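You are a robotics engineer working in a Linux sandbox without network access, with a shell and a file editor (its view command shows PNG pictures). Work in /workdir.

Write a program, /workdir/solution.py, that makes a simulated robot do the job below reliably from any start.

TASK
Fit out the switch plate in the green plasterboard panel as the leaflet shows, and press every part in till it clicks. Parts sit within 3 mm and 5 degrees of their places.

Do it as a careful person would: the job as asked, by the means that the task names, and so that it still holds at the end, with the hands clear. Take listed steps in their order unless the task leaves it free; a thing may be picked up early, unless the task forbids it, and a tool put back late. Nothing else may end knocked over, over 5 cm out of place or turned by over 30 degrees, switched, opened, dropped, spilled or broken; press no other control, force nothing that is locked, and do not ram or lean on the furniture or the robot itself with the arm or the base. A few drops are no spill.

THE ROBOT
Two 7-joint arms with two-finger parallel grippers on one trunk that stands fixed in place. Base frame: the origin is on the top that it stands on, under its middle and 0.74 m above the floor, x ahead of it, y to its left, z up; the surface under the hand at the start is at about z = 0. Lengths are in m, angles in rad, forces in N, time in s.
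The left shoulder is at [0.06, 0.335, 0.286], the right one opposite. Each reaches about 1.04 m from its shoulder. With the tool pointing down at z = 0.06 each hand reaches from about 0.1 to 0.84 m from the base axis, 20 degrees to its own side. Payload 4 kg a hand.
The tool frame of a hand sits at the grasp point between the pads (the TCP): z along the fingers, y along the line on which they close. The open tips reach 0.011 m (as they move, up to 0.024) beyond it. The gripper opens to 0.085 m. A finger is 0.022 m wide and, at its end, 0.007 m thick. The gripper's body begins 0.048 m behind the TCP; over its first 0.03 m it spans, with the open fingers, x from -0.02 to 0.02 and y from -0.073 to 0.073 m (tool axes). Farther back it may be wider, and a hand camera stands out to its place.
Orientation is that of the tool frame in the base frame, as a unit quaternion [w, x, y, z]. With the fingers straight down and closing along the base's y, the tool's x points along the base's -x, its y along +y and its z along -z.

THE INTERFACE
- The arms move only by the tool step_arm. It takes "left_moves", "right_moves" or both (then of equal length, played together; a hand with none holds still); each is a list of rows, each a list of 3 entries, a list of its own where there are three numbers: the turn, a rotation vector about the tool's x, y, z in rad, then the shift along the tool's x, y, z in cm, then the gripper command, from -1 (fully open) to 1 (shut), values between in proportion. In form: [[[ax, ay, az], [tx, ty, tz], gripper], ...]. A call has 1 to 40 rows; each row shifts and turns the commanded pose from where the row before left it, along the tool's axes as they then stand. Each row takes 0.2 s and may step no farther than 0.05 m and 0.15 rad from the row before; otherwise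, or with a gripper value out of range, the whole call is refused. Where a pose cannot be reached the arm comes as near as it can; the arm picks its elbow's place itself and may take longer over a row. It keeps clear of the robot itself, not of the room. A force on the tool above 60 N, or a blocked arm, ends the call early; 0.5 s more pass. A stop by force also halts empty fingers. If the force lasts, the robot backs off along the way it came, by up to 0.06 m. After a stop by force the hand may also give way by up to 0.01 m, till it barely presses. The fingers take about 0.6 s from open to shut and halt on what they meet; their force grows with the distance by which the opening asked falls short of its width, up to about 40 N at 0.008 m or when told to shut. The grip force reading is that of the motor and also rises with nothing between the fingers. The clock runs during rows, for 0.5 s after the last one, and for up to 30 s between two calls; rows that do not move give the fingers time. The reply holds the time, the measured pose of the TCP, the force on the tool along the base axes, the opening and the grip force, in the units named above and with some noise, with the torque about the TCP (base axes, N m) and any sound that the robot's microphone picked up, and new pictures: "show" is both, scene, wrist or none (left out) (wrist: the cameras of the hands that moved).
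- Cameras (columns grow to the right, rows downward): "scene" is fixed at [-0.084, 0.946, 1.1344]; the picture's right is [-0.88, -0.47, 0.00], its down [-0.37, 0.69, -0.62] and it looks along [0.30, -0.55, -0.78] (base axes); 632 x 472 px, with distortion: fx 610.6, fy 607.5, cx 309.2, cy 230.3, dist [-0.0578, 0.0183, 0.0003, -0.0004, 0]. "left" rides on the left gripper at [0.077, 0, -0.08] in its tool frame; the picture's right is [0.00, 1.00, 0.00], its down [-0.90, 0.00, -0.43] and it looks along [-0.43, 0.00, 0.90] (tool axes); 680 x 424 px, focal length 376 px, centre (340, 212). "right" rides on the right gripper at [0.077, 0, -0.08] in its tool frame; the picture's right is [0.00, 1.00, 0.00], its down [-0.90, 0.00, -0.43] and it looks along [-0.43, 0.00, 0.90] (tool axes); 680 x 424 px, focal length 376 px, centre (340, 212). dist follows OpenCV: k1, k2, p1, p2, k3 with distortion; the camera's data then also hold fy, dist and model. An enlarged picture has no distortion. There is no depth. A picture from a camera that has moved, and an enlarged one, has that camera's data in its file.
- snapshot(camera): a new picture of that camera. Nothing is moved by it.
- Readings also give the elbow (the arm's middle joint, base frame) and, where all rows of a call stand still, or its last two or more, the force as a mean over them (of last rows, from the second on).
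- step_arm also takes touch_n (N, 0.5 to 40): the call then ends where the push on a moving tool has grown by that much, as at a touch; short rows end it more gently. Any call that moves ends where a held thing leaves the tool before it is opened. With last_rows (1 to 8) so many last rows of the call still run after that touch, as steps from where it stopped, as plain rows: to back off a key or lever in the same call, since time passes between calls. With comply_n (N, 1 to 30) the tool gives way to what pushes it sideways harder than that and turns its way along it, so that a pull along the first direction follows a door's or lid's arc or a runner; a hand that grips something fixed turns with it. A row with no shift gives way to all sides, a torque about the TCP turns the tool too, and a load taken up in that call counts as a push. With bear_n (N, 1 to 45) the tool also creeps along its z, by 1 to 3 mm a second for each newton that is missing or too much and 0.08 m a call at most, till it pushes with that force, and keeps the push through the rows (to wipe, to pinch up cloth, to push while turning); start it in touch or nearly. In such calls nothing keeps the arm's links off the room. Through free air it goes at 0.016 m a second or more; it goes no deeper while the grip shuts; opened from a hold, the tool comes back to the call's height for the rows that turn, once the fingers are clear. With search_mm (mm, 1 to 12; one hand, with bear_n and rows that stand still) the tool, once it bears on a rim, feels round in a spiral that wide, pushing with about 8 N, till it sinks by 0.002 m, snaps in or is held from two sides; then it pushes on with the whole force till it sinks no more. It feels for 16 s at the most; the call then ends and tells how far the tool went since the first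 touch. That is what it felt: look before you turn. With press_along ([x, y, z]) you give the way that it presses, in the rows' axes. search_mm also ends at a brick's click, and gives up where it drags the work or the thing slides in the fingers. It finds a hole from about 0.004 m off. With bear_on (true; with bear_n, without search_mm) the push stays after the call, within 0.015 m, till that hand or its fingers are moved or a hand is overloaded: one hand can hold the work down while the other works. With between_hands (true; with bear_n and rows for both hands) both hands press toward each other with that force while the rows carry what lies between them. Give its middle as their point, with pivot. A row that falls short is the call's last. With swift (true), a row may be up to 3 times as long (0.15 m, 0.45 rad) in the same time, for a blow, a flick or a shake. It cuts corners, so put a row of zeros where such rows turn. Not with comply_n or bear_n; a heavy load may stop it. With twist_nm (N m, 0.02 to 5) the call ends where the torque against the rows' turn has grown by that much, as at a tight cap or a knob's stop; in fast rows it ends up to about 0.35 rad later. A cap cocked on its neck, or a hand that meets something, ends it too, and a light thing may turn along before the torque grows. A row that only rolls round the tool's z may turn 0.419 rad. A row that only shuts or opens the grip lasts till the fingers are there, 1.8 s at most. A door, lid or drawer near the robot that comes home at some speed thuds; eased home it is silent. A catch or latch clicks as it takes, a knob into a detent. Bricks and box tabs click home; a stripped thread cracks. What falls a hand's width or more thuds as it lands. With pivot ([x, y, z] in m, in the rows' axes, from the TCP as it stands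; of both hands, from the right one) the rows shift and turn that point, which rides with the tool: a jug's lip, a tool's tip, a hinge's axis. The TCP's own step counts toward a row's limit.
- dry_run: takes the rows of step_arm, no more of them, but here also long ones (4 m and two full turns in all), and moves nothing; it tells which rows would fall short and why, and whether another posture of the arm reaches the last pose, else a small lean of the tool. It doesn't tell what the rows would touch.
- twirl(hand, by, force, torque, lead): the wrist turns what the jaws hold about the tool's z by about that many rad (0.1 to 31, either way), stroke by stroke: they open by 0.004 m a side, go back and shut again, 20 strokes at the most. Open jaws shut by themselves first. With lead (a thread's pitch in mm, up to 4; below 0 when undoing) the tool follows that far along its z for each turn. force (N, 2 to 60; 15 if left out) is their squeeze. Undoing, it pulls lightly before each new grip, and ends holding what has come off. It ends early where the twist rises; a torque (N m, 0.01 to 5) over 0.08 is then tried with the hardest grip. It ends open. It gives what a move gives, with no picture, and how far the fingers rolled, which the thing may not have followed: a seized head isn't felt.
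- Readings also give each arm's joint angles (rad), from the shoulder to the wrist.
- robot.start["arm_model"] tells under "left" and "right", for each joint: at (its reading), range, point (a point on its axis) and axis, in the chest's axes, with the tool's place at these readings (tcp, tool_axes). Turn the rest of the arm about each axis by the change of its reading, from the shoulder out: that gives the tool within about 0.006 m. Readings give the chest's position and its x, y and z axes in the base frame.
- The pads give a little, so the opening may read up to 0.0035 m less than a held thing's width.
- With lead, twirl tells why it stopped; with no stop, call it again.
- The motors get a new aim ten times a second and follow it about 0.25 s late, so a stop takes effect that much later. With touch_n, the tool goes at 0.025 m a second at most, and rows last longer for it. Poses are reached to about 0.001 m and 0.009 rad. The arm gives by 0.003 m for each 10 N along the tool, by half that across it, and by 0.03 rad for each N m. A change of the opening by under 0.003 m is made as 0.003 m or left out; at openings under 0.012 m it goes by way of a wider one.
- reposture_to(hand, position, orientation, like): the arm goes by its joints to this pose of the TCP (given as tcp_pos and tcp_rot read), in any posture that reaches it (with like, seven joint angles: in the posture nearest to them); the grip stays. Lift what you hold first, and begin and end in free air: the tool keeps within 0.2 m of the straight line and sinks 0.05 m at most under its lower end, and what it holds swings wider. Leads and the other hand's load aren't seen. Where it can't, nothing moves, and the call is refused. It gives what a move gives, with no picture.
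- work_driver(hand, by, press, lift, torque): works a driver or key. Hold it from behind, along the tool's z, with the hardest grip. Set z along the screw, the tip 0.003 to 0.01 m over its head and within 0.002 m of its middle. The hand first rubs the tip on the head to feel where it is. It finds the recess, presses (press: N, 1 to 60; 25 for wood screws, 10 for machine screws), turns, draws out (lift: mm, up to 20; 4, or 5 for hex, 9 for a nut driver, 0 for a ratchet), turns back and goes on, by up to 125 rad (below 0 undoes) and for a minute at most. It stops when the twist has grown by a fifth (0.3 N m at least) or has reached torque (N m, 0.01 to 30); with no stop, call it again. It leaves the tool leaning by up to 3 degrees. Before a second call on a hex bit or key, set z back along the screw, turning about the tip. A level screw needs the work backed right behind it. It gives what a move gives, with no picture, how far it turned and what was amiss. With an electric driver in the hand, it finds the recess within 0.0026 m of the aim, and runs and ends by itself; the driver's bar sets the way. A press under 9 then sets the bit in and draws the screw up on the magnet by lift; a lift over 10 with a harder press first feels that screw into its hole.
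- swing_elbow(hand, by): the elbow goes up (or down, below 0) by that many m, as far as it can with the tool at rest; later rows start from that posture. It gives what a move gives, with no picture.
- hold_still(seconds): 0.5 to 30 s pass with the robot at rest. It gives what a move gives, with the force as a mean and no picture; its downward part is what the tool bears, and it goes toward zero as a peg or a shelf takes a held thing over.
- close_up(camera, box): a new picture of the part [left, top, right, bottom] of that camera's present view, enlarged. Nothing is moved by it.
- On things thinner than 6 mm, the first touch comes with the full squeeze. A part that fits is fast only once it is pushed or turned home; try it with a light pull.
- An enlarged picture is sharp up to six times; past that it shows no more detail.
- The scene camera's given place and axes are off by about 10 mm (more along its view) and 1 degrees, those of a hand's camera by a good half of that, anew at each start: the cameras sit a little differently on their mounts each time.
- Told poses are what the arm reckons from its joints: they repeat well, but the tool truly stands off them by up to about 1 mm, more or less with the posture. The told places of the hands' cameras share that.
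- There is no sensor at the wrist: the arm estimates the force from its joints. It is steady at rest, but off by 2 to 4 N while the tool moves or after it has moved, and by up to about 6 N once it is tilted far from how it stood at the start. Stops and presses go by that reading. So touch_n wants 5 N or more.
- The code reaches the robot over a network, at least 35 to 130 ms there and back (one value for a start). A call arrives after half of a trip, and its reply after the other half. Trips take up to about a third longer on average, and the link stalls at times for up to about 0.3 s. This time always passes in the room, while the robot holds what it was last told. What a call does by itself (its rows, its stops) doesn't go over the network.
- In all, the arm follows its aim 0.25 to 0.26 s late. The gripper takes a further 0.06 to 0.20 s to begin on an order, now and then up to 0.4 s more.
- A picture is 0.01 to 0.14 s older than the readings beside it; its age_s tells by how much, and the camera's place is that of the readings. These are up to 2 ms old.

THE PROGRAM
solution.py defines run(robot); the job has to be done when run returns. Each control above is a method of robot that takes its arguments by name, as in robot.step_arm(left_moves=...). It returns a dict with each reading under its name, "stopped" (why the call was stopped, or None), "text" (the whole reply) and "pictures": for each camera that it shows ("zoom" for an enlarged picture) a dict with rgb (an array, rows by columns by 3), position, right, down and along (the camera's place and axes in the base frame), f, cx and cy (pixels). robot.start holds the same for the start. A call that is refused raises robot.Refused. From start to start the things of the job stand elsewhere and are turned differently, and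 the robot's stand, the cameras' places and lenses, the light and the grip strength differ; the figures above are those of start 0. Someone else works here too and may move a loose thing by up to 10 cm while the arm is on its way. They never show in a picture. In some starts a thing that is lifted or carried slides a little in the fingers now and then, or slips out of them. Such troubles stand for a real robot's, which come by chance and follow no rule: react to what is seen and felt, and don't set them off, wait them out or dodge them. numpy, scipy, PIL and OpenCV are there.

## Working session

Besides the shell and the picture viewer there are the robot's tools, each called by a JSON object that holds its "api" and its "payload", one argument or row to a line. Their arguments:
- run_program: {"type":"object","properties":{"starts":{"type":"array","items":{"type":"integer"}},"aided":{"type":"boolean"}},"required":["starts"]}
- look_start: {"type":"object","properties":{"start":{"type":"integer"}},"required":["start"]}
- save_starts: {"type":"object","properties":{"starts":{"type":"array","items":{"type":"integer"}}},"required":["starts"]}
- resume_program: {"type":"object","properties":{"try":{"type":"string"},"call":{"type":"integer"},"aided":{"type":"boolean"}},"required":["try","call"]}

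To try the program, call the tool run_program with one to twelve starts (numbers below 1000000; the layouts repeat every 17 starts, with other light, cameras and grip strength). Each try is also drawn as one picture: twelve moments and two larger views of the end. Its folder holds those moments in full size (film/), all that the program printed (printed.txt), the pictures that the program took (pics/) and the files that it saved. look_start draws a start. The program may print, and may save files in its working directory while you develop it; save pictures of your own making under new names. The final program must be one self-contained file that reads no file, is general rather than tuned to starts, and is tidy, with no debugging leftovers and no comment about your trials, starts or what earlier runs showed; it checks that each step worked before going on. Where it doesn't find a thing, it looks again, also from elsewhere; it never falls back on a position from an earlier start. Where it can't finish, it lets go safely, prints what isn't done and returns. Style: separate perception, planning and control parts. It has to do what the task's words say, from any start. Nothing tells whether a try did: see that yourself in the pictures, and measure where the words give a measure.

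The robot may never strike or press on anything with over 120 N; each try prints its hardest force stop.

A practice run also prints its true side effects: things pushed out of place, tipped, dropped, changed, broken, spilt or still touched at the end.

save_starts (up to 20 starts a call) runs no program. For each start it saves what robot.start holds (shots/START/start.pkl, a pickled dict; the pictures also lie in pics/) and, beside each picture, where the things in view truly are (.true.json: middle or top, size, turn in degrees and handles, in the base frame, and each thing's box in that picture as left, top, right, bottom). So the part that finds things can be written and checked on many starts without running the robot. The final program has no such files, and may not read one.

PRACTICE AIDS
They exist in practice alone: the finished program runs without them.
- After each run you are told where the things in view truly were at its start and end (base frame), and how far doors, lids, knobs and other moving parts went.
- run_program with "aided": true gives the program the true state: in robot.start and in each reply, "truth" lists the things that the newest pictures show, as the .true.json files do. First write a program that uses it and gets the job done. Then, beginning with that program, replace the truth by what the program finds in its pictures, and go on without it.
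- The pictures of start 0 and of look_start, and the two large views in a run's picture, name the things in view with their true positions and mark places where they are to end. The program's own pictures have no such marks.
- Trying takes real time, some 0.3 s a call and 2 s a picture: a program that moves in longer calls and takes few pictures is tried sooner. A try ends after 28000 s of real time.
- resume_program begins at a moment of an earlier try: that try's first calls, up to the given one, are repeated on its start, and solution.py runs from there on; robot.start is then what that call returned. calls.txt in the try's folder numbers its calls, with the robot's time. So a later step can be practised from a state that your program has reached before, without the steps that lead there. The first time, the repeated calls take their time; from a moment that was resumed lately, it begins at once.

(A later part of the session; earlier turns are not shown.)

View /workdir/v/m0.jpg

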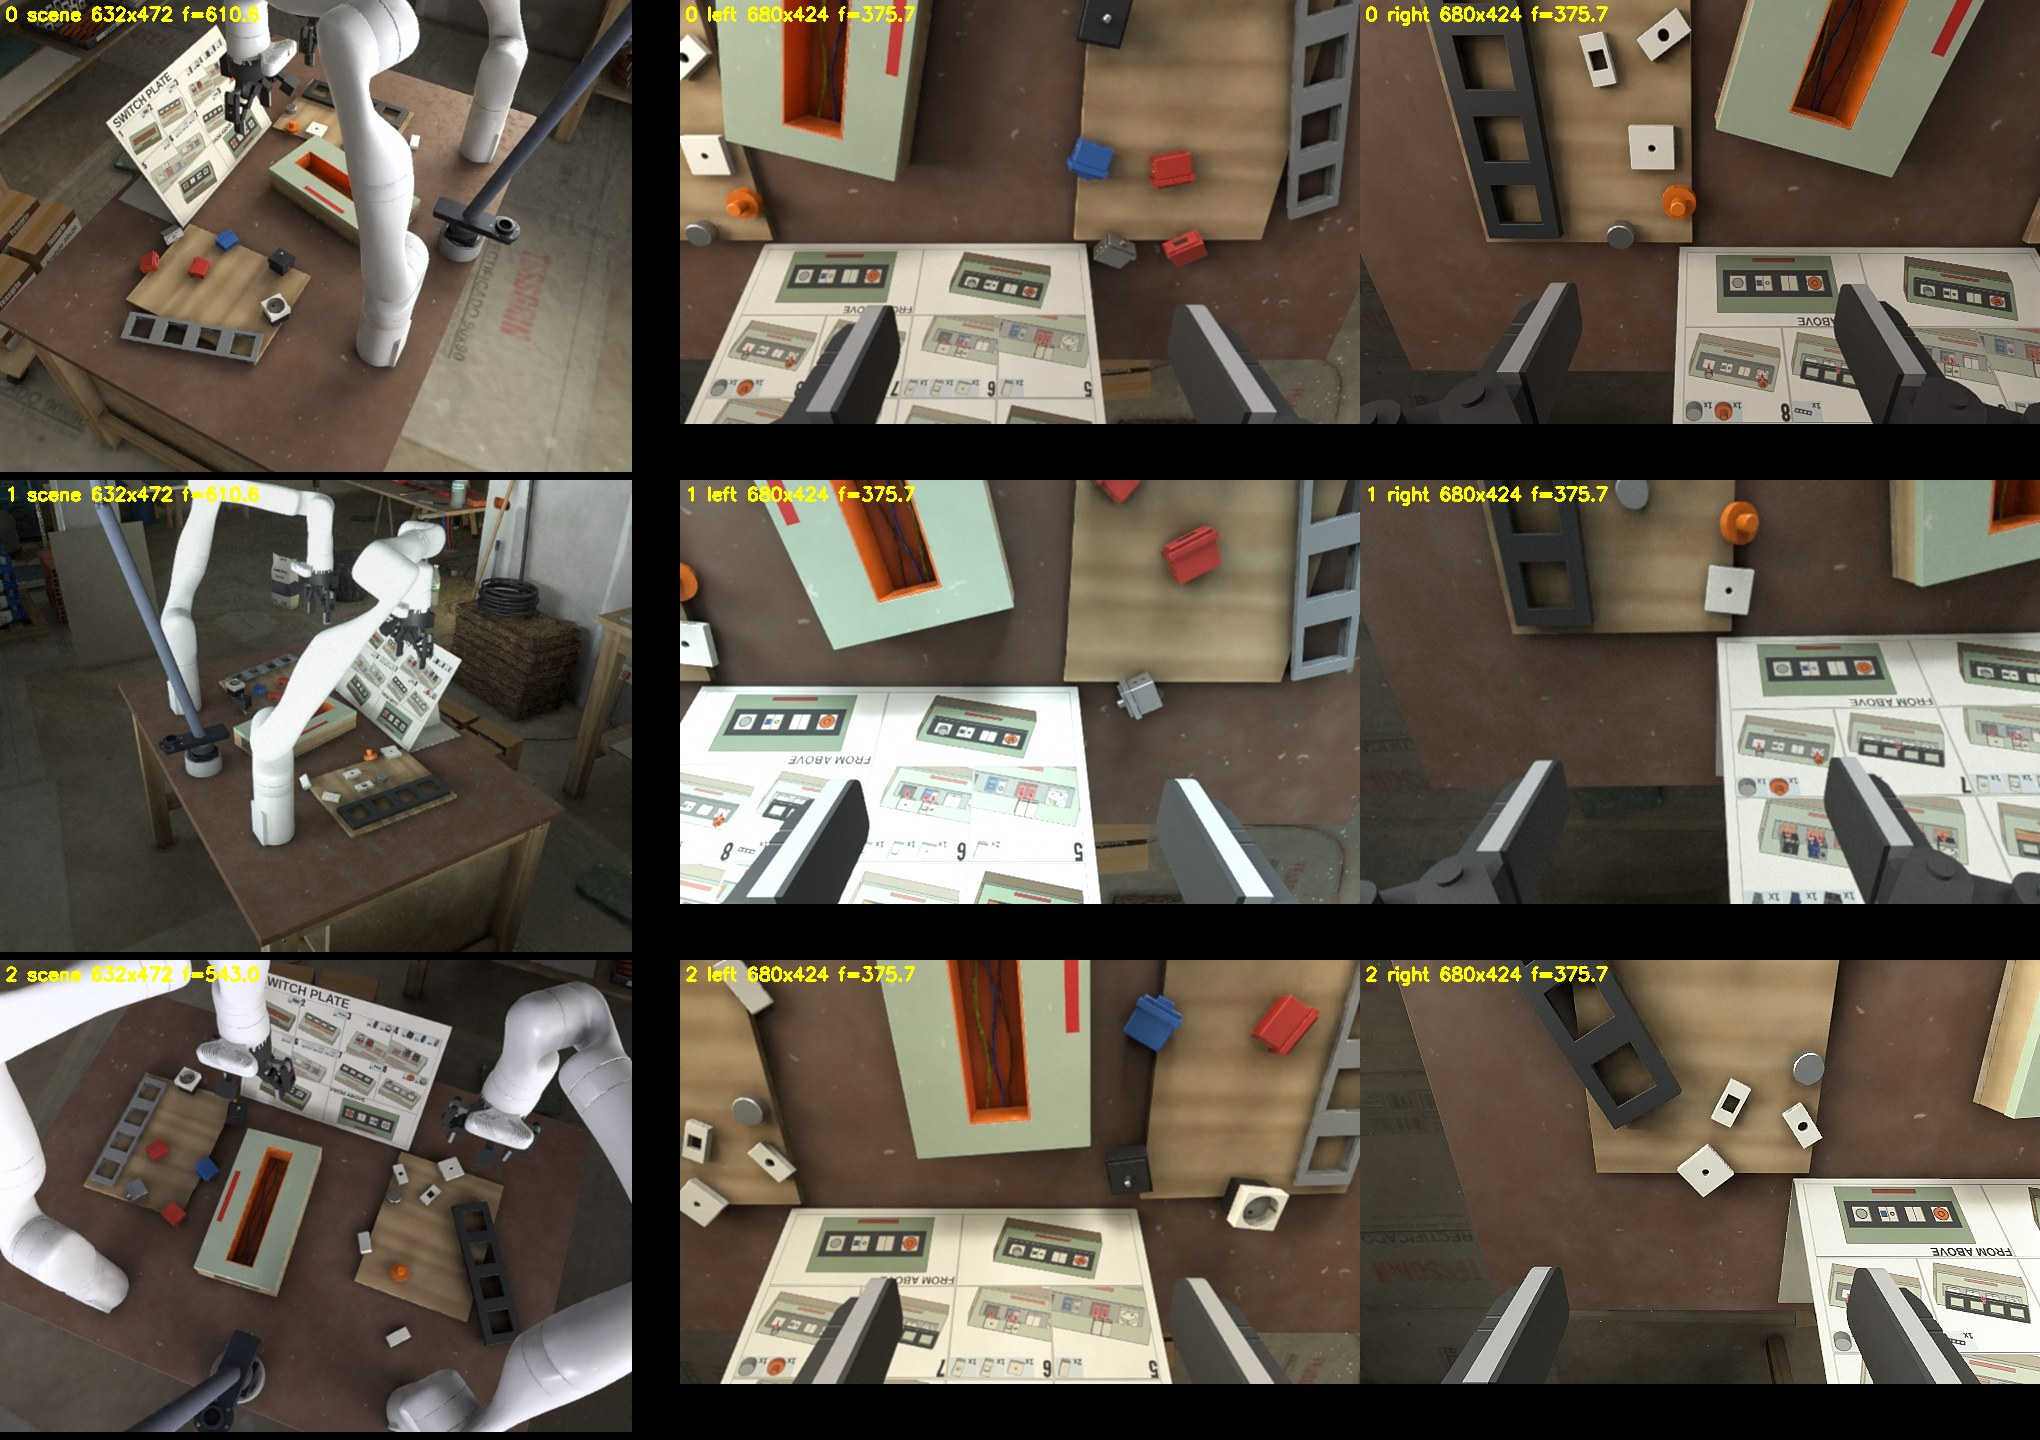

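View /workdir/v/m3.jpg

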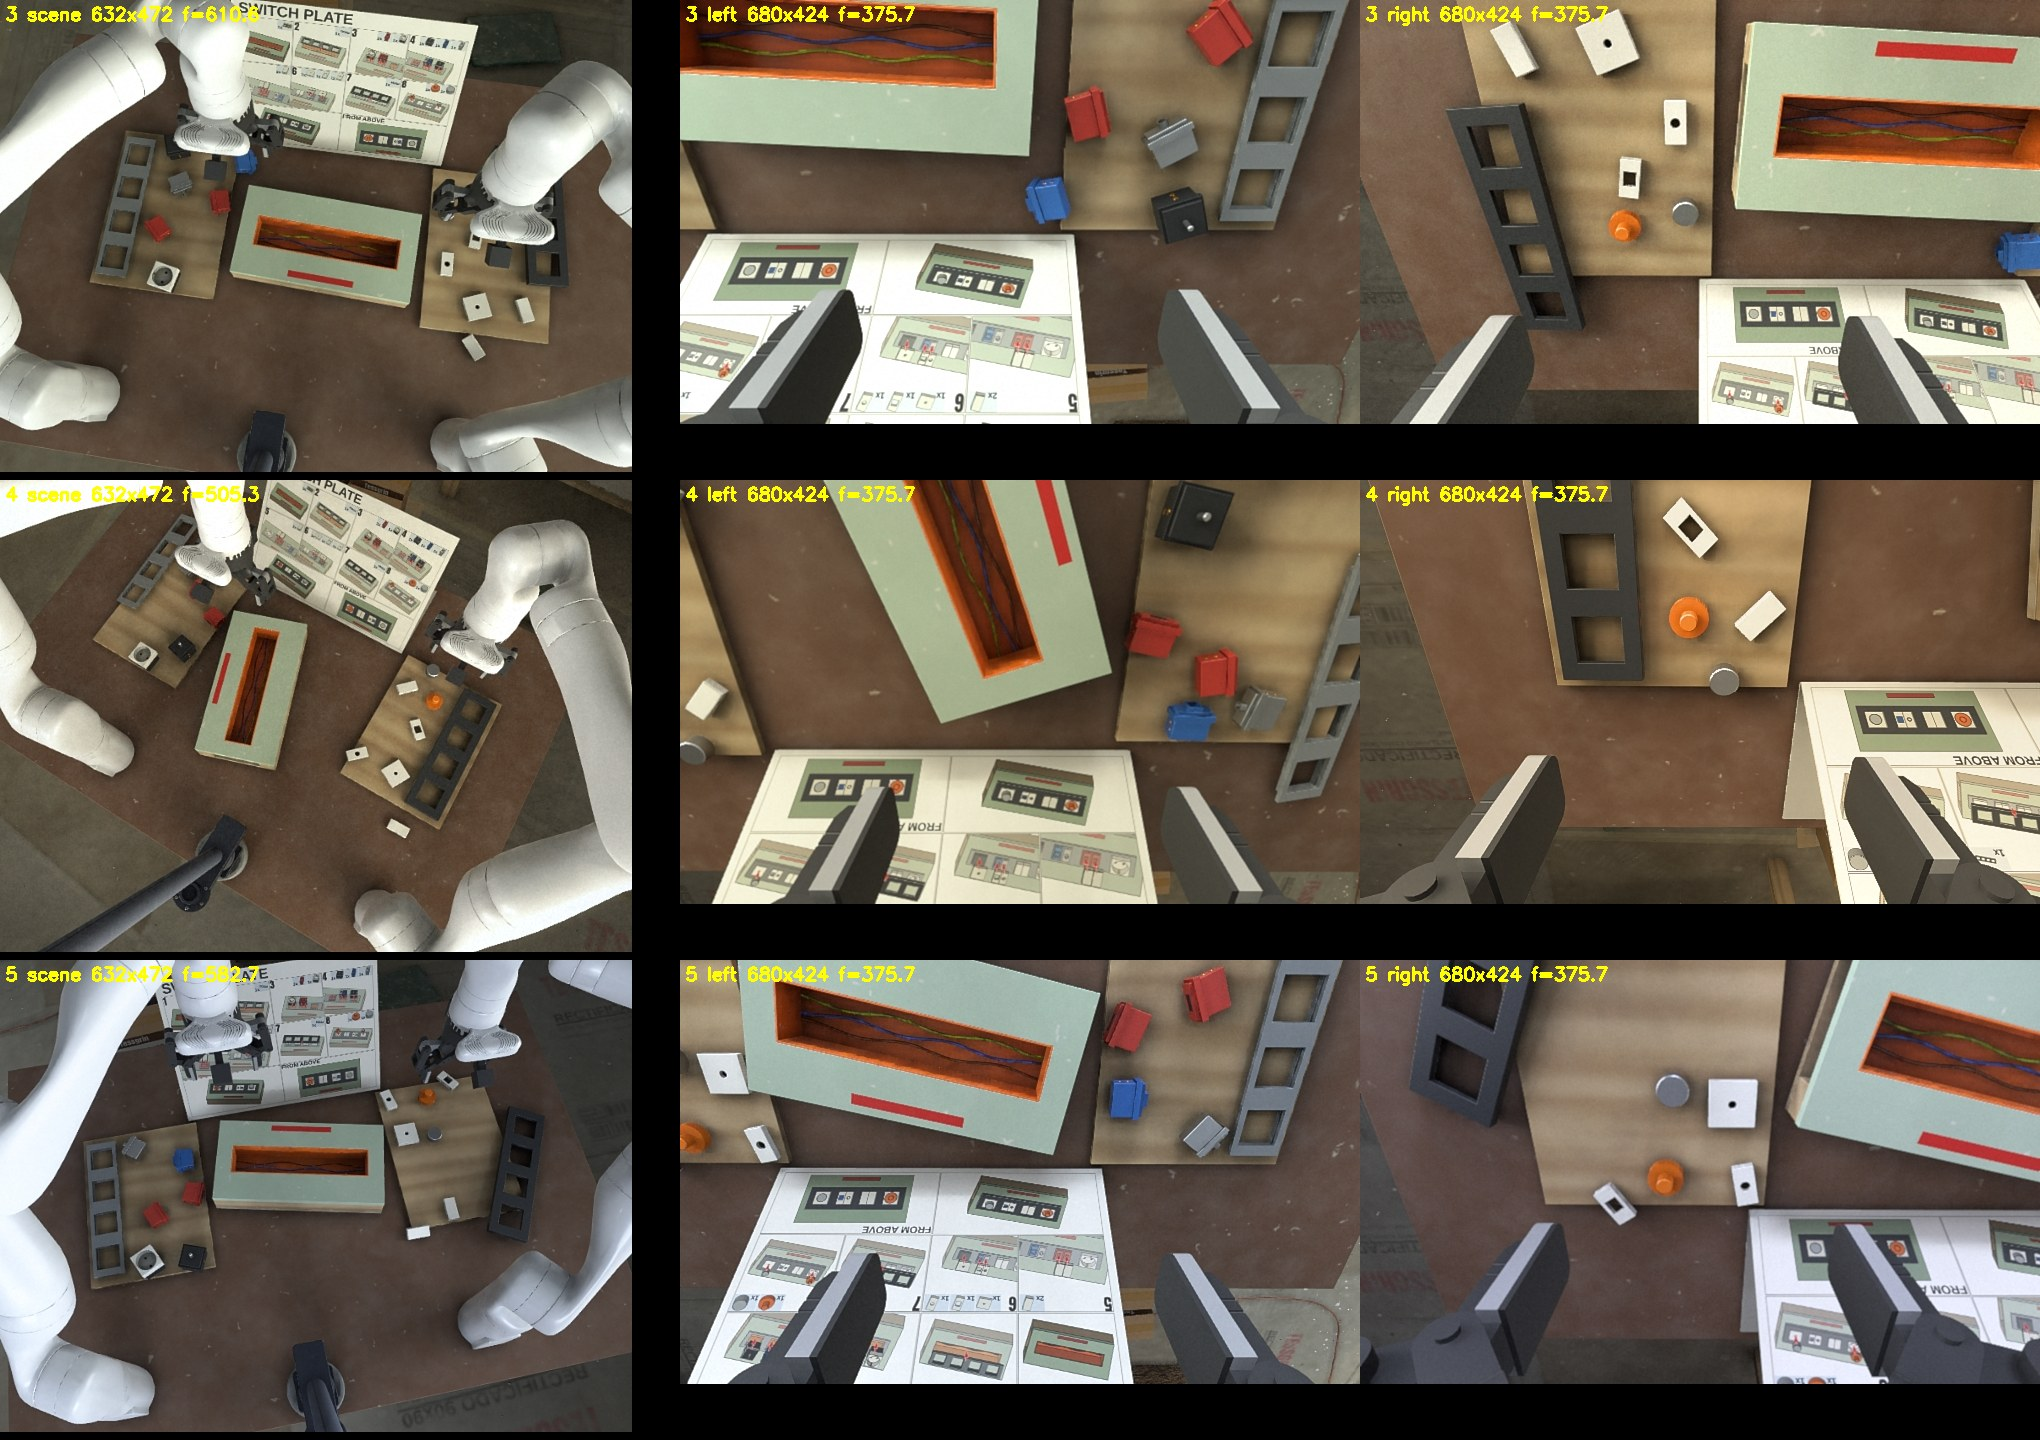

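```bash
cd /workdir; python3 -c "
import json
A={}
for s in range(17):
    T={}
    for c in ['scene','left','right']:
        for t in json.load(open(f'/workdir/shots/{s}/pics/000_{c}.true.json'))['things']:
            T[(t['name'],tuple(t['centre']))]=t
    for k in sorted(T): t=T[k]; A.setdefault(t['name'],[]).append((s,t))
for n,l in A.items():
    print(n, set(tuple(t['size']) for s,t in l))
    print('   ',' | '.join('%d: %d,%d,%d y%d t%d'%(s,*[round(1000*c) for c in t['centre']],t['yaw'],t['tilt']) for s,t in l))
"
```

```text
aerial module {(0.022, 0.045, 0.042)}
    0: 590,297,17 y-14 t69 | 1: 545,275,16 y14 t93 | 2: 272,367,20 y-36 t86 | 3: 473,245,20 y30 t86 | 4: 525,435,20 y79 t86 | 5: 537,279,20 y-127 t86 | 6: 430,369,20 y-38 t86 | 7: 540,355,17 y-12 t88 | 8: 476,386,20 y132 t86 | 9: 325,345,20 y-25 t86 | 10: 484,313,20 y0 t86 | 11: 534,189,19 y-165 t90 | 12: 548,337,20 y16 t86 | 13: 470,370,20 y-149 t86 | 14: 247,301,17 y174 t67 | 15: 390,398,16 y76 t91 | 16: 436,293,20 y-62 t86
cover board {(0.24, 0.32, 0.009)}
    0: 420,-265,5 y-90 t0 | 16: 370,-315,5 y-90 t0
data module {(0.022, 0.045, 0.041)}
    0: 471,254,20 y162 t86 | 1: 300,296,20 y-25 t86 | 2: 375,246,17 y-78 t79 | 3: 541,127,14 y-72 t111 | 4: 540,365,20 y-2 t86 | 5: 491,179,20 y-90 t86 | 6: 500,337,20 y121 t86 | 7: 445,260,20 y45 t86 | 8: 358,297,20 y170 t86 | 9: 495,246,20 y155 t86 | 10: 433,217,20 y133 t86 | 11: 564,242,20 y-99 t86 | 12: 521,241,14 y-100 t110 | 13: 334,282,20 y151 t86 | 14: 531,335,20 y152 t86 | 15: 280,248,20 y-115 t86 | 16: 498,183,17 y-77 t94
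dimmer cover {(0.045, 0.045, 0.009)}
    0: 465,-185,14 y-90 t0 | 1: 485,-199,14 y83 t0 | 2: 575,-262,14 y41 t0 | 3: 310,-347,14 y-159 t0 | 4: 329,-228,14 y-29 t0 | 5: 465,-285,14 y-90 t0 | 6: 436,-160,14 y-90 t0 | 7: 432,-177,14 y-25 t0 | 8: 377,-186,14 y73 t0 | 9: 465,-185,14 y-90 t0 | 10: 586,-260,12 y-43 t14 | 11: 391,-213,14 y-42 t0 | 12: 453,-231,14 y3 t0 | 13: 511,-212,14 y180 t0 | 14: 264,-164,13 y-48 t16 | 15: 465,-285,14 y-90 t0 | 16: 453,-231,14 y-42 t0
dimmer knob {(0.03, 0.03, 0.016)}
    0: 565,-225,17 y-114 t0 | 1: 394,-289,17 y-78 t0 | 2: 462,-164,17 y37 t0 | 3: 486,-276,17 y-66 t0 | 4: 581,-192,17 y87 t0 | 5: 451,-341,17 y12 t0 | 6: 498,-157,17 y143 t0 | 7: 490,-185,17 y-90 t0 | 8: 475,-317,17 y156 t0 | 9: 573,-208,17 y155 t0 | 10: 520,-203,17 y37 t0 | 11: 540,-235,17 y-90 t0 | 12: 395,-196,17 y-162 t0 | 13: 434,-273,17 y-114 t0 | 14: 562,-208,17 y-112 t0 | 15: 445,-348,17 y133 t0 | 16: 515,-308,17 y-151 t0
dimmer module {(0.045, 0.045, 0.05)}
    0: 328,253,34 y-100 t0 | 1: 215,233,34 y38 t0 | 2: 529,238,29 y16 t17 | 3: 552,266,34 y110 t0 | 4: 337,326,34 y-11 t0 | 5: 277,182,34 y-20 t0 | 6: 193,290,30 y29 t14 | 7: 322,251,34 y156 t0 | 8: 588,331,30 y-5 t17 | 9: 598,321,30 y-138 t13 | 10: 241,319,30 y-42 t13 | 11: 381,322,34 y-176 t0 | 12: 280,305,34 y-74 t0 | 13: 261,276,34 y16 t0 | 14: 315,283,34 y-90 t0 | 15: 558,211,34 y105 t0 | 16: 285,221,34 y13 t0
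dust stopper {(0.037, 0.037, 0.027)}
    0: 525,-159,23 y-167 t0 | 1: 422,-187,20 y-172 t29 | 2: 307,-227,23 y-103 t0 | 3: 505,-347,23 y-90 t0 | 4: 517,-227,23 y-90 t0 | 5: 543,-351,23 y-4 t0 | 6: 504,-250,23 y-172 t0 | 7: 455,-247,23 y-90 t0 | 8: 566,-258,23 y-16 t0 | 9: 505,-247,23 y-90 t0 | 10: 388,-211,23 y-132 t0 | 11: 480,-262,23 y-23 t0 | 12: 557,-266,23 y98 t0 | 13: 576,-278,19 y94 t24 | 14: 448,-245,23 y93 t0 | 15: 563,-388,23 y44 t0 | 16: 378,-286,23 y136 t0
front frame {(0.296, 0.08, 0.013)}
    0: 420,-333,16 y0 t0 | 1: 370,-383,16 y0 t0 | 2: 375,-394,15 y29 t5 | 3: 515,-466,14 y-176 t6 | 4: 432,-312,16 y0 t0 | 5: 339,-488,15 y-27 t5 | 6: 353,-360,16 y-170 t0 | 7: 309,-391,15 y-155 t5 | 8: 409,-395,14 y-178 t10 | 9: 420,-333,16 y0 t0 | 10: 365,-441,15 y-30 t5 | 11: 420,-383,16 y0 t0 | 12: 405,-384,16 y-163 t0 | 13: 412,-363,16 y5 t0 | 14: 435,-365,16 y165 t0 | 15: 319,-441,16 y8 t0 | 16: 370,-383,16 y0 t0
plasterboard panel {(0.33, 0.17, 0.06)}
    0: 299,3,30 y165 t0 | 1: 296,18,30 y13 t0 | 2: 328,90,30 y-176 t0 | 3: 385,-54,30 y-93 t0 | 4: 337,132,30 y-162 t0 | 5: 426,-52,30 y77 t0 | 6: 330,102,30 y12 t0 | 7: 263,64,30 y-21 t0 | 8: 309,35,30 y8 t0 | 9: 397,80,30 y8 t0 | 10: 281,6,30 y88 t0 | 11: 294,1,30 y-8 t0 | 12: 293,57,30 y-154 t0 | 13: 345,105,30 y0 t0 | 14: 345,50,30 y-153 t0 | 15: 341,-70,30 y-9 t0 | 16: 245,-21,30 y-4 t0
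rocker {(0.022, 0.045, 0.009)}
    0: 217,-276,5 y13 t0 | 1: 209,-203,10 y-15 t36 | 1: 236,-293,14 y44 t0 | 2: 183,-265,5 y47 t0 | 2: 343,-139,11 y119 t21 | 3: 235,-347,9 y128 t25 | 3: 316,-437,14 y-69 t0 | 4: 231,-287,5 y1 t0 | 4: 517,-160,14 y-135 t0 | 5: 253,-255,10 y0 t32 | 5: 286,-331,14 y88 t0 | 6: 222,-161,14 y-161 t0 | 6: 250,-252,14 y-37 t0 | 7: 225,-139,12 y45 t18 | 7: 239,-241,14 y50 t0 | 8: 252,-190,11 y54 t17 | 8: 254,-305,11 y156 t22 | 9: 161,-291,5 y25 t0 | 9: 296,-137,9 y-89 t30 | 10: 296,-253,14 y99 t0 | 10: 305,-295,14 y-90 t0 | 11: 200,-296,5 y-6 t0 | 11: 498,-188,11 y76 t24 | 12: 276,-174,14 y-45 t0 | 12: 296,-254,14 y-86 t0 | 13: 273,-291,14 y28 t0 | 13: 285,-224,14 y-85 t0 | 14: 255,-245,12 y-106 t19 | 14: 368,-138,10 y88 t31 | 15: 305,-345,14 y-90 t0 | 15: 305,-285,14 y-90 t0 | 16: 255,-295,14 y-90 t0
round hole cover {(0.022, 0.045, 0.009)}
    0: 361,-169,14 y-145 t0 | 1: 335,-235,14 y-90 t0 | 2: 522,-161,14 y125 t0 | 3: 385,-285,14 y-90 t0 | 4: 326,-136,14 y-136 t0 | 5: 552,-268,14 y101 t0 | 6: 368,-158,14 y-62 t0 | 7: 341,-148,14 y26 t0 | 8: 342,-307,14 y63 t0 | 9: 385,-185,14 y-90 t0 | 10: 289,-199,14 y-94 t0 | 11: 578,-284,14 y-67 t0 | 12: 342,-172,14 y-6 t0 | 13: 333,-223,14 y1 t0 | 14: 526,-147,14 y161 t0 | 15: 532,-304,14 y5 t0 | 16: 328,-209,14 y104 t0
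socket module {(0.045, 0.045, 0.041)}
    0: 277,370,30 y149 t0 | 1: 227,326,30 y17 t0 | 2: 565,379,30 y-6 t0 | 3: 284,237,30 y168 t0 | 4: 276,388,30 y-93 t0 | 5: 284,266,30 y-154 t0 | 6: 265,360,30 y-90 t0 | 7: 192,298,26 y14 t15 | 8: 305,372,30 y-87 t0 | 9: 325,259,30 y91 t0 | 10: 336,319,30 y175 t0 | 11: 569,378,30 y-115 t0 | 12: 297,378,30 y-92 t0 | 13: 303,354,30 y-36 t0 | 14: 534,251,30 y-52 t0 | 15: 307,328,30 y-65 t0 | 16: 191,194,25 y19 t16
square hole cover {(0.022, 0.045, 0.009)}
    0: 382,-230,14 y101 t0 | 1: 335,-295,14 y-90 t0 | 2: 498,-237,14 y-116 t0 | 3: 446,-337,14 y82 t0 | 4: 440,-224,14 y134 t0 | 5: 576,-407,14 y124 t0 | 6: 335,-245,14 y-90 t0 | 7: 335,-245,14 y-90 t0 | 8: 414,-252,14 y147 t0 | 9: 431,-246,14 y-136 t0 | 10: 400,-278,14 y1 t0 | 11: 376,-303,14 y-81 t0 | 12: 376,-249,14 y-86 t0 | 13: 370,-278,14 y-85 t0 | 14: 440,-152,14 y-11 t0 | 15: 528,-238,11 y-42 t17 | 16: 310,-283,14 y18 t0
support frame {(0.286, 0.06, 0.011)}
    0: 402,496,13 y16 t7 | 1: 378,432,15 y15 t0 | 2: 405,457,15 y2 t0 | 3: 420,345,15 y0 t0 | 4: 510,520,11 y-178 t10 | 5: 420,345,15 y0 t0 | 6: 292,463,15 y-174 t0 | 7: 307,471,15 y-22 t0 | 8: 360,465,15 y9 t0 | 9: 509,482,15 y-153 t0 | 10: 420,395,15 y0 t0 | 11: 341,432,10 y-3 t11 | 12: 537,462,15 y-167 t0 | 13: 362,491,14 y164 t8 | 14: 331,488,14 y21 t7 | 15: 502,325,15 y1 t0 | 16: 410,445,14 y-29 t5
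switch module {(0.022, 0.045, 0.036)}
    0: 481,348,20 y-168 t86 | 0: 589,386,17 y9 t72 | 1: 327,231,20 y51 t86 | 1: 397,305,20 y28 t86 | 2: 254,265,19 y-88 t89 | 2: 380,369,20 y-120 t86 | 3: 380,272,20 y-45 t86 | 3: 450,163,20 y-72 t86 | 4: 443,310,20 y-12 t86 | 4: 484,382,20 y-79 t86 | 5: 381,246,20 y115 t86 | 5: 414,166,20 y71 t86 | 6: 285,302,20 y-62 t86 | 6: 469,268,20 y-155 t86 | 7: 351,343,20 y163 t86 | 7: 411,331,20 y175 t86 | 8: 256,294,19 y113 t90 | 8: 413,251,17 y-99 t78 | 9: 244,275,15 y-168 t108 | 9: 498,318,20 y57 t86 | 10: 366,229,20 y129 t86 | 10: 415,310,27 y-90 t0 | 11: 416,180,15 y-88 t111 | 11: 446,287,20 y-9 t86 | 12: 437,356,20 y-18 t86 | 12: 440,288,20 y-22 t86 | 13: 440,304,20 y-92 t86 | 13: 497,232,16 y-78 t65 | 14: 585,432,18 y-9 t86 | 14: 597,346,15 y10 t107 | 15: 402,244,20 y135 t86 | 15: 462,151,20 y-174 t86 | 16: 195,283,16 y-177 t85 | 16: 392,224,20 y68 t86
```

```bash
cd /workdir; cat > lib0.py <<'EOF'
import numpy as np, cv2, pickle
from scipy.spatial.transform import Rotation as Rot
def quat2R(q): return Rot.from_quat([q[1],q[2],q[3],q[0]]).as_matrix()
def R2quat(R):
    q=Rot.from_matrix(R).as_quat(); return [float(q[3]),float(q[0]),float(q[1]),float(q[2])]
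def Rz(a): return Rot.from_rotvec([0,0,a]).as_matrix()
def Ry(a): return Rot.from_rotvec([0,a,0]).as_matrix()
def Rx(a): return Rot.from_rotvec([a,0,0]).as_matrix()
DOWN=np.diag([-1.,1,-1])
class Bot:
    def __init__(s,robot):
        s.r=robot; s.last=robot.start; s.g={'left':-1,'right':-1}
    def pose(s,h): return np.array(s.last[h+'_tcp_pos']),quat2R(s.last[h+'_tcp_rot'])
    def rows(s,h,wps,step=0.04,ang=0.13):
        p,R=s.pose(h); out=[]
        for (p1,R1) in wps:
            p1=np.array(p1,float)
            rv=Rot.from_matrix(R.T@R1).as_rotvec()
            n=max(1,int(np.ceil(max(np.linalg.norm(p1-p)/step,np.linalg.norm(rv)/ang))))
            d=(p1-p)/n
            for i in range(n):
                out.append([(rv/n).tolist(),(100*R.T@d).tolist(),s.g[h]])
                R=R@Rot.from_rotvec(rv/n).as_matrix()
            p=p1
        return out
    def go(s,h,*wps,step=0.04,**kw):
        rows=s.rows(h,wps,step)
        while rows:
            s.last=s.r.step_arm(**{h+'_moves':rows[:40]},**kw); rows=rows[40:]
            if s.last['stopped']: print('stopped',s.last['stopped']); break
        return s.last
    def grip(s,h,g,**kw):
        s.g[h]=g
        s.last=s.r.step_arm(**{h+'_moves':[[[0,0,0],[0,0,0],g]]},**kw); return s.last
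EOF
cat > solution.py <<'EOF'
import sys,os; sys.path.insert(0,'/workdir')
from lib0 import *
def run(robot):
    print(os.getcwd(), [a for a in dir(robot) if not a.startswith('_')])
    b=Bot(robot)
    b.go('right',([0.35,-0.4,0.35],DOWN))
    R=Rz(np.pi)@DOWN
    R=Ry(-0.6)@DOWN
    r=b.go('left',([0.38,0.05,0.33],R),show='both')
    print(r['text'])
    for j in range(3):
        for i in range(3):
            r=robot.close_up(camera='left',box=[100+i*160,j*130,100+i*160+200,j*130+160])
    print(r['text'])
    print({k:(v if k!='rgb' else v.shape) for k,v in r['pictures']['zoom'].items()})
EOF
```

```text
(no output)
```

{"api": "run_program", "payload": {
  "starts": [3],
  "aided": true
}}

```text
start 3: the program ran to its end; ended at 4 s after 11 calls; force stops 0; side effects: none; picture: runs/003_start3/film.png
truly, at the start (base frame, m): plasterboard panel middle [0.385, -0.054, 0.03], turned -93.0 degrees; support frame middle [0.42, 0.345, 0.015], turned 0.0 degrees; socket module middle [0.284, 0.237, 0.03], turned 168.0 degrees; switch module middle [0.38, 0.272, 0.02], turned -45.0 degrees; rocker middle [0.316, -0.437, 0.014], turned -69.0 degrees; switch module middle [0.45, 0.163, 0.02], turned -72.0 degrees; rocker middle [0.235, -0.347, 0.009], turned 128.0 degrees; aerial module middle [0.473, 0.245, 0.02], turned 30.0 degrees; data module middle [0.541, 0.127, 0.014], turned -72.0 degrees; dimmer module middle [0.552, 0.266, 0.034], turned 110.0 degrees; round hole cover middle [0.385, -0.285, 0.014], turned -90.0 degrees; square hole cover middle [0.446, -0.337, 0.014], turned 82.0 degrees; dimmer cover middle [0.31, -0.347, 0.014], turned -159.0 degrees; front frame middle [0.515, -0.466, 0.014], turned -176.0 degrees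; dimmer knob middle [0.486, -0.276, 0.017], turned -66.0 degrees; dust stopper middle [0.505, -0.347, 0.023], turned -90.0 degrees
truly, at the end (base frame, m): plasterboard panel middle [0.385, -0.054, 0.03], turned -93.0 degrees; support frame middle [0.42, 0.345, 0.015], turned 0.0 degrees; socket module middle [0.284, 0.237, 0.03], turned 168.0 degrees; switch module middle [0.38, 0.272, 0.02], turned -45.0 degrees; rocker middle [0.316, -0.437, 0.014], turned -69.0 degrees; switch module middle [0.45, 0.163, 0.02], turned -72.0 degrees; rocker middle [0.235, -0.347, 0.009], turned 128.0 degrees; aerial module middle [0.473, 0.245, 0.02], turned 30.0 degrees; data module middle [0.541, 0.127, 0.014], turned -72.0 degrees; dimmer module middle [0.552, 0.266, 0.034], turned 110.0 degrees; round hole cover middle [0.385, -0.285, 0.014], turned -90.0 degrees; square hole cover middle [0.446, -0.337, 0.014], turned 82.0 degrees; dimmer cover middle [0.31, -0.347, 0.014], turned -159.0 degrees; front frame middle [0.515, -0.466, 0.014], turned -176.0 degrees; dimmer knob middle [0.486, -0.276, 0.017], turned -66.0 degrees; dust stopper middle [0.505, -0.347, 0.023], turned -90.0 degrees
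/workdir/runs/003_start3 ['Refused', 'start']
time_s: 3.1
left_tcp_pos: [0.38, 0.0502, 0.3301]
left_tcp_rot: [0.295, 0.002, 0.956, 0.0]
left_ft_force: [0.2, 1.1, -0.7]
left_moment: [-0.19, 0.13, -0.28]
left_opening: 0.0852
left_grip_force: 0.0
left_joint angles: [0.63, 0.08, -0.489, 1.89, 0.689, 1.005, 1.705]
left_elbow: [0.0889, 0.3169, 0.705]
right_tcp_pos: [0.3493, -0.4005, 0.35]
right_tcp_rot: [0.001, -0.001, 1.0, 0.001]
right_ft_force: [0.6, 0.6, 0.0]
right_moment: [0.04, 0.09, 0.14]
right_opening: 0.0852
right_grip_force: 0.0
right_joint angles: [1.728, -0.724, 1.063, 1.777, 0.627, 1.731, 2.463]
right_elbow: [0.1121, -0.5999, 0.6051]
left joints allow a turn about the tool's z of: [1.396, -4.712]
chest position: [-0.0, -0.0, 0.2858]
chest axes: [[1.0, 0.0, 0.0], [0.0, 1.0, 0.0], [0.0, 0.0, 1.0]]
2.65 times; it has an f, cx and cy of its own
{'position': array([0.2716, 0.0505, 0.3534]), 'right': array([0.0024, 1.    , 0.0029]), 'down': array([ 0.5044, -0.0037,  0.8634]), 'along': array([ 8.634e-01, -5.000e-04, -5.044e-01]), 'f': 995.5, 'cx': -137.0, 'cy': -127.2, 'age_s': 0.031, 'rgb': (424, 680, 3)}
```

```bash
cd /workdir; ls -R runs/003_start3; cat runs/003_start3/calls.txt
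```

```text
runs/003_start3:
calls.txt
film
film.png
pics
printed.txt
solution.py

runs/003_start3/film:
00_0s.png
01_0s.png
02_0s.png
03_3s.png
04_3s.png
05_3s.png
06_3s.png
07_3s.png
08_3s.png
09_4s.png
10_4s.png
11_4s.png

runs/003_start3/pics:
000_left.json
000_left.png
000_right.json
000_right.png
000_scene.json
000_scene.png
002_left.json
002_left.png
002_scene.json
002_scene.png
003_zoom.json
003_zoom.png
004_zoom.json
004_zoom.png
005_zoom.json
005_zoom.png
006_zoom.json
006_zoom.png
007_zoom.json
007_zoom.png
008_zoom.json
008_zoom.png
009_zoom.json
009_zoom.png
010_zoom.json
010_zoom.png
011_zoom.json
011_zoom.png
1 1.4 s step_arm
2 3.1 s step_arm
3 3.1 s close_up
4 3.2 s close_up
5 3.2 s close_up
6 3.3 s close_up
7 3.3 s close_up
8 3.4 s close_up
9 3.4 s close_up
10 3.5 s close_up
11 3.5 s close_up
```

View /workdir/runs/003_start3/film.png

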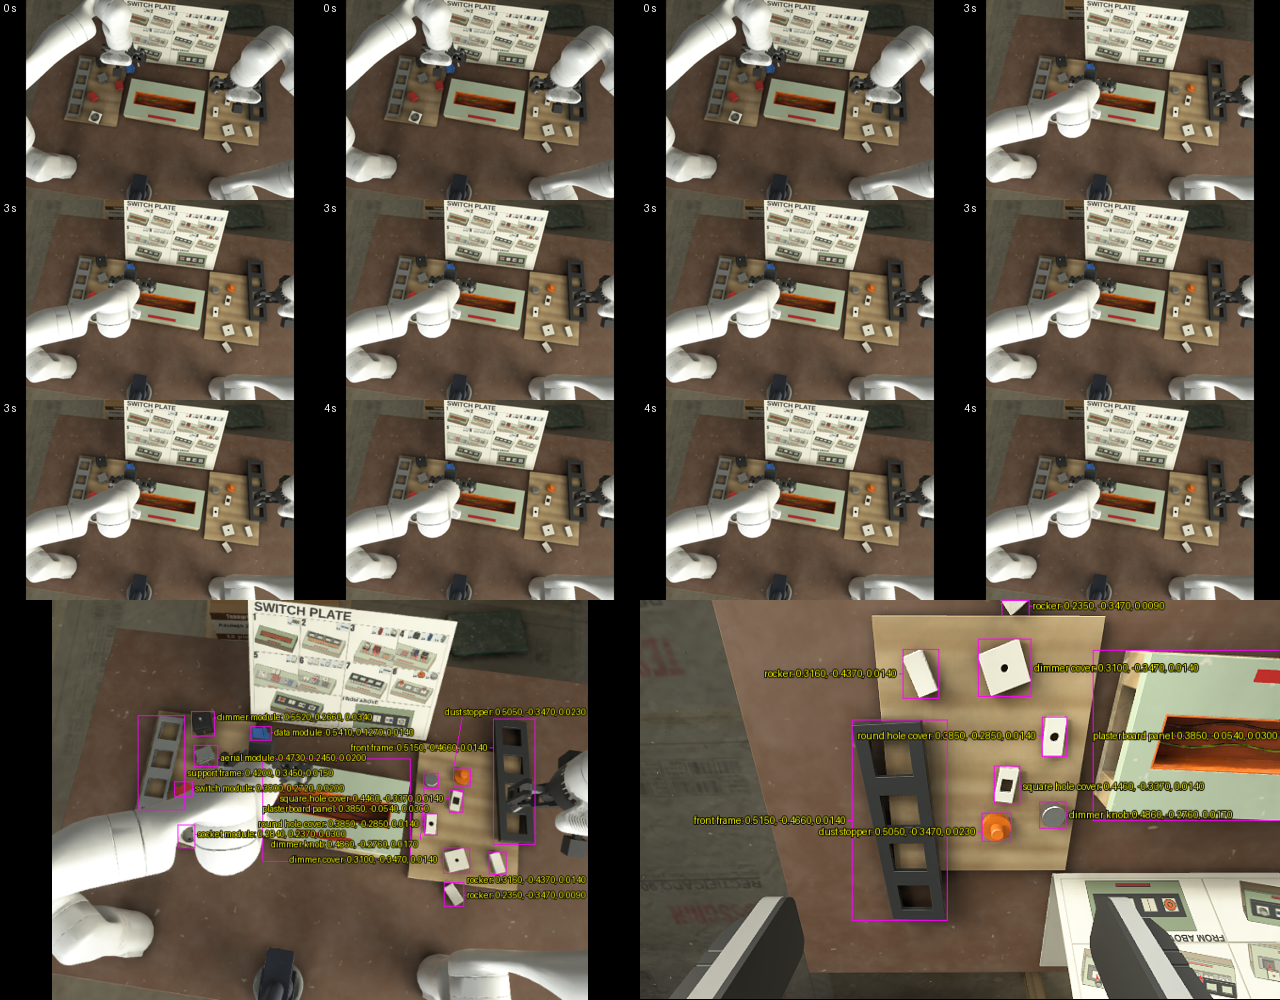

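```bash
cd /workdir; python3 -c "
import cv2,numpy as np,json
# stitch the zooms into one picture
S=2.65; can=np.zeros((int(424*S),int(680*S),3),np.uint8)
for i in range(3,12):
    im=cv2.imread(f'runs/003_start3/pics/{i:03d}_zoom.png'); j=json.load(open(f'runs/003_start3/pics/{i:03d}_zoom.json'))
    s=j['f']/375.7
    M=np.array([[S/s,0,340*S-j['cx']*S/s],[0,S/s,212*S-j['cy']*S/s]])
    w=cv2.warpAffine(im,M,can.shape[1::-1]); m=cv2.warpAffine(np.ones(im.shape[:2],np.float32),M,can.shape[1::-1])>0.99
    can[m]=w[m]
cv2.imwrite('v/leaf.png',can[::-1,::-1])
"
```

```text
(no output)
```

View /workdir/v/leaf.png

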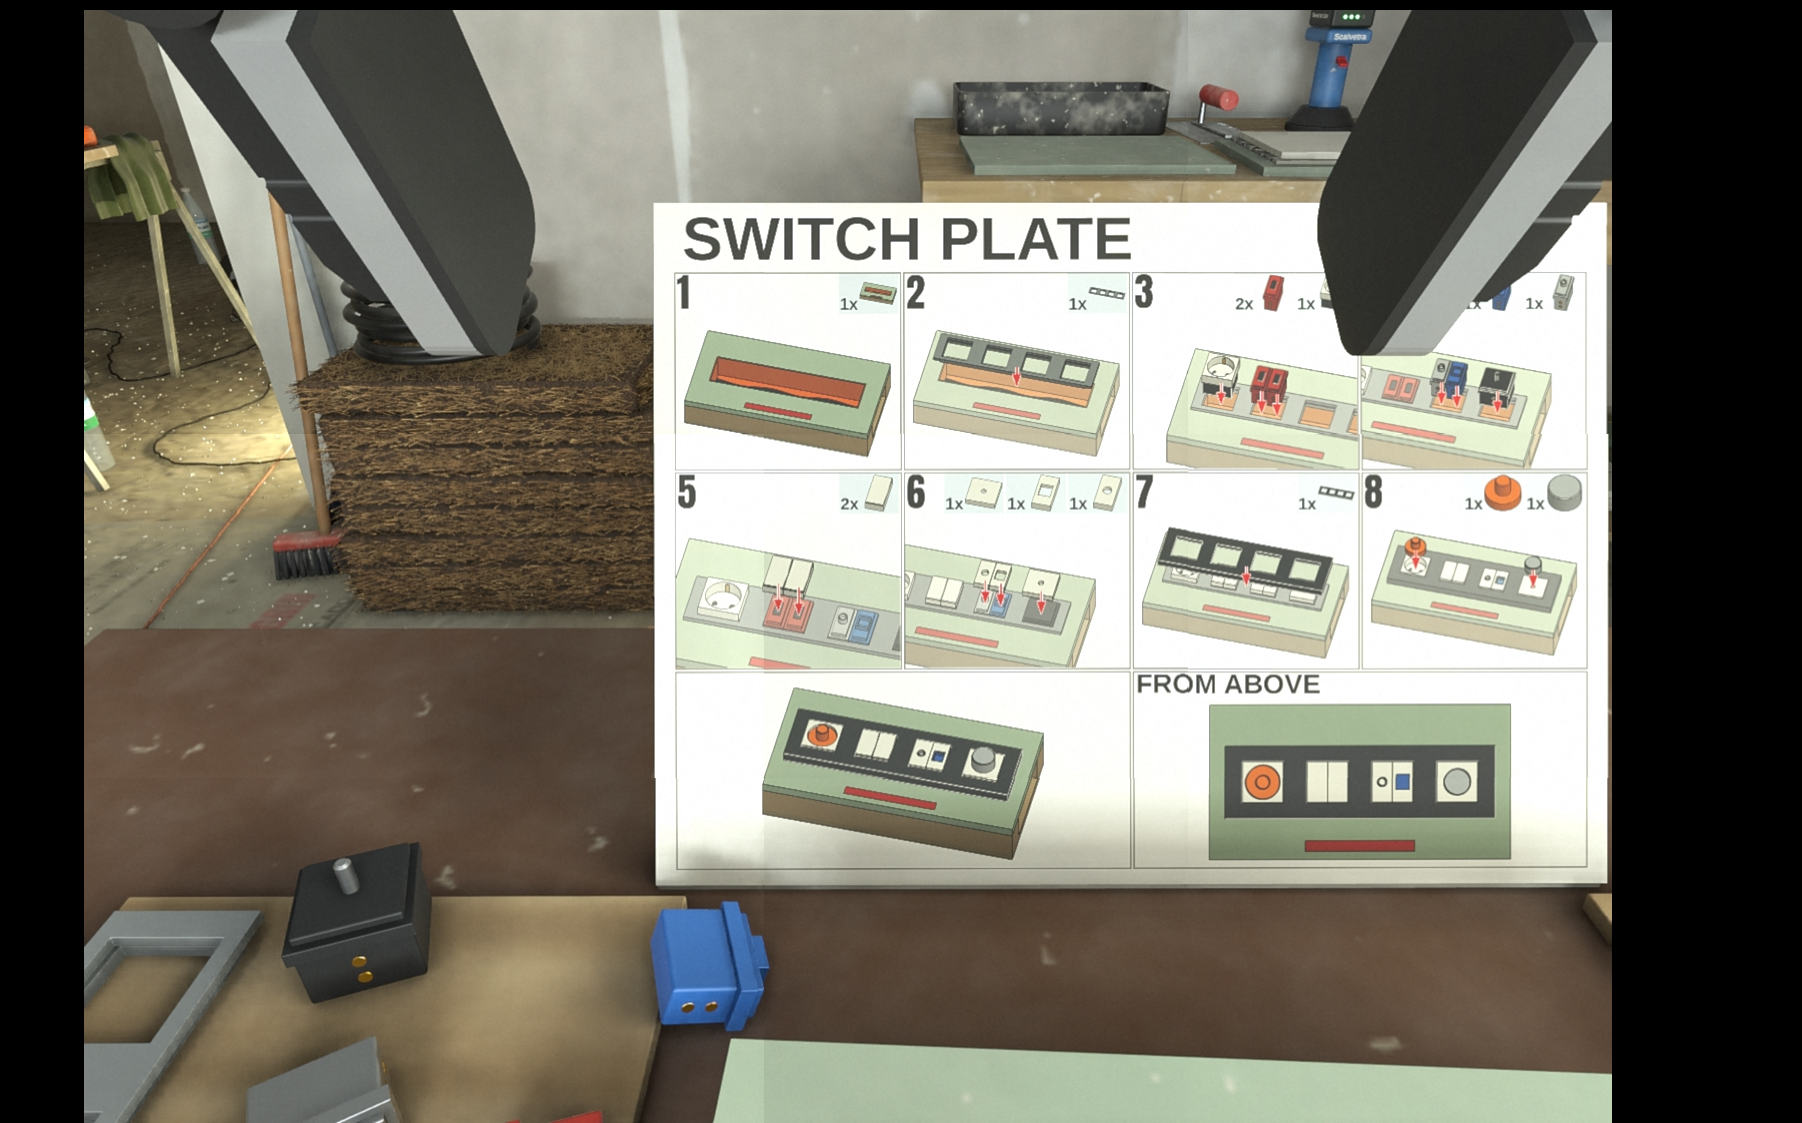

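```bash
cd /workdir; cat >> lib0.py <<'EOF'
def proj(pic,P):
    d=np.atleast_2d(P)-pic['position']
    z=d@pic['along']
    return np.stack([pic['cx']+pic['f']*(d@pic['right'])/z,pic['cy']+pic['f']*(d@pic['down'])/z],-1)
def save(name,pic):
    cv2.imwrite(name+'.png',pic['rgb'][:,:,::-1]); pickle.dump(pic,open(name+'.pkl','wb'))
CAM_P=np.array([0.077,0,-0.08]); CAM_A=np.array([-0.43,0,0.9028]);CAM_A/=np.linalg.norm(CAM_A)
def lookat(P,R,dist):
    return np.array(P)-R@CAM_A*dist-R@CAM_P
EOF
cat > solution.py <<'EOF'
import sys,os; sys.path.insert(0,'/workdir')
from lib0 import *
def run(robot):
    b=Bot(robot)
    print(robot.start['truth'])
    b.go('right',([0.35,-0.4,0.35],DOWN))
    R=Ry(-0.6)@DOWN
    r=b.go('left',([0.38,-0.05,0.27],R),show='wrist')
    save('leaf_all',r['pictures']['left'])
    pic=r['pictures']['left']
    for j in range(4):
        for i in range(4):
            r=robot.close_up(camera='left',box=[160+i*90,80+j*65,160+i*90+113,80+j*65+70])
            save(f'leaf_{j}{i}',r['pictures']['zoom'])
    b.go('left',([0.38,0.25,0.27],DOWN))
    T={t['name']+str(i):t for i,t in enumerate(robot.start['truth'])}
    for n,t in T.items():
        if 'module' not in n: continue
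        r=b.go('left',(lookat(t['centre'],DOWN,0.24),DOWN),show='none')
        r=robot.close_up(camera='left',box=[340-85,212-53,340+85,212+53]); save(n.replace(' ','_'),r['pictures']['zoom'])
    b.go('left',([0.38,0.3,0.3],DOWN))
    for n,t in T.items():
        if t['centre'][1]>-0.1: continue
        r=b.go('right',(lookat(t['centre'],DOWN,0.22),DOWN),show='none')
        r=robot.close_up(camera='right',box=[340-85,212-53,340+85,212+53]); save(n.replace(' ','_'),r['pictures']['zoom'])
EOF
python3 -c "
import pickle,numpy as np,cv2,json
ims=[]
for s in range(6,17):
    d=pickle.load(open(f'shots/{s}/start.pkl','rb'))
    im=d['pictures']['scene']['rgb'][:,:,::-1].copy(); cv2.putText(im,f'{s}',(5,20),0,0.8,(0,255,255),2)
    ims.append(im)
ims.append(np.zeros_like(ims[0]))
cv2.imwrite('v/sc.jpg',np.vstack([np.hstack(ims[i:i+3]) for i in range(0,12,3)]),[1,88])
"
```

```text
(no output)
```

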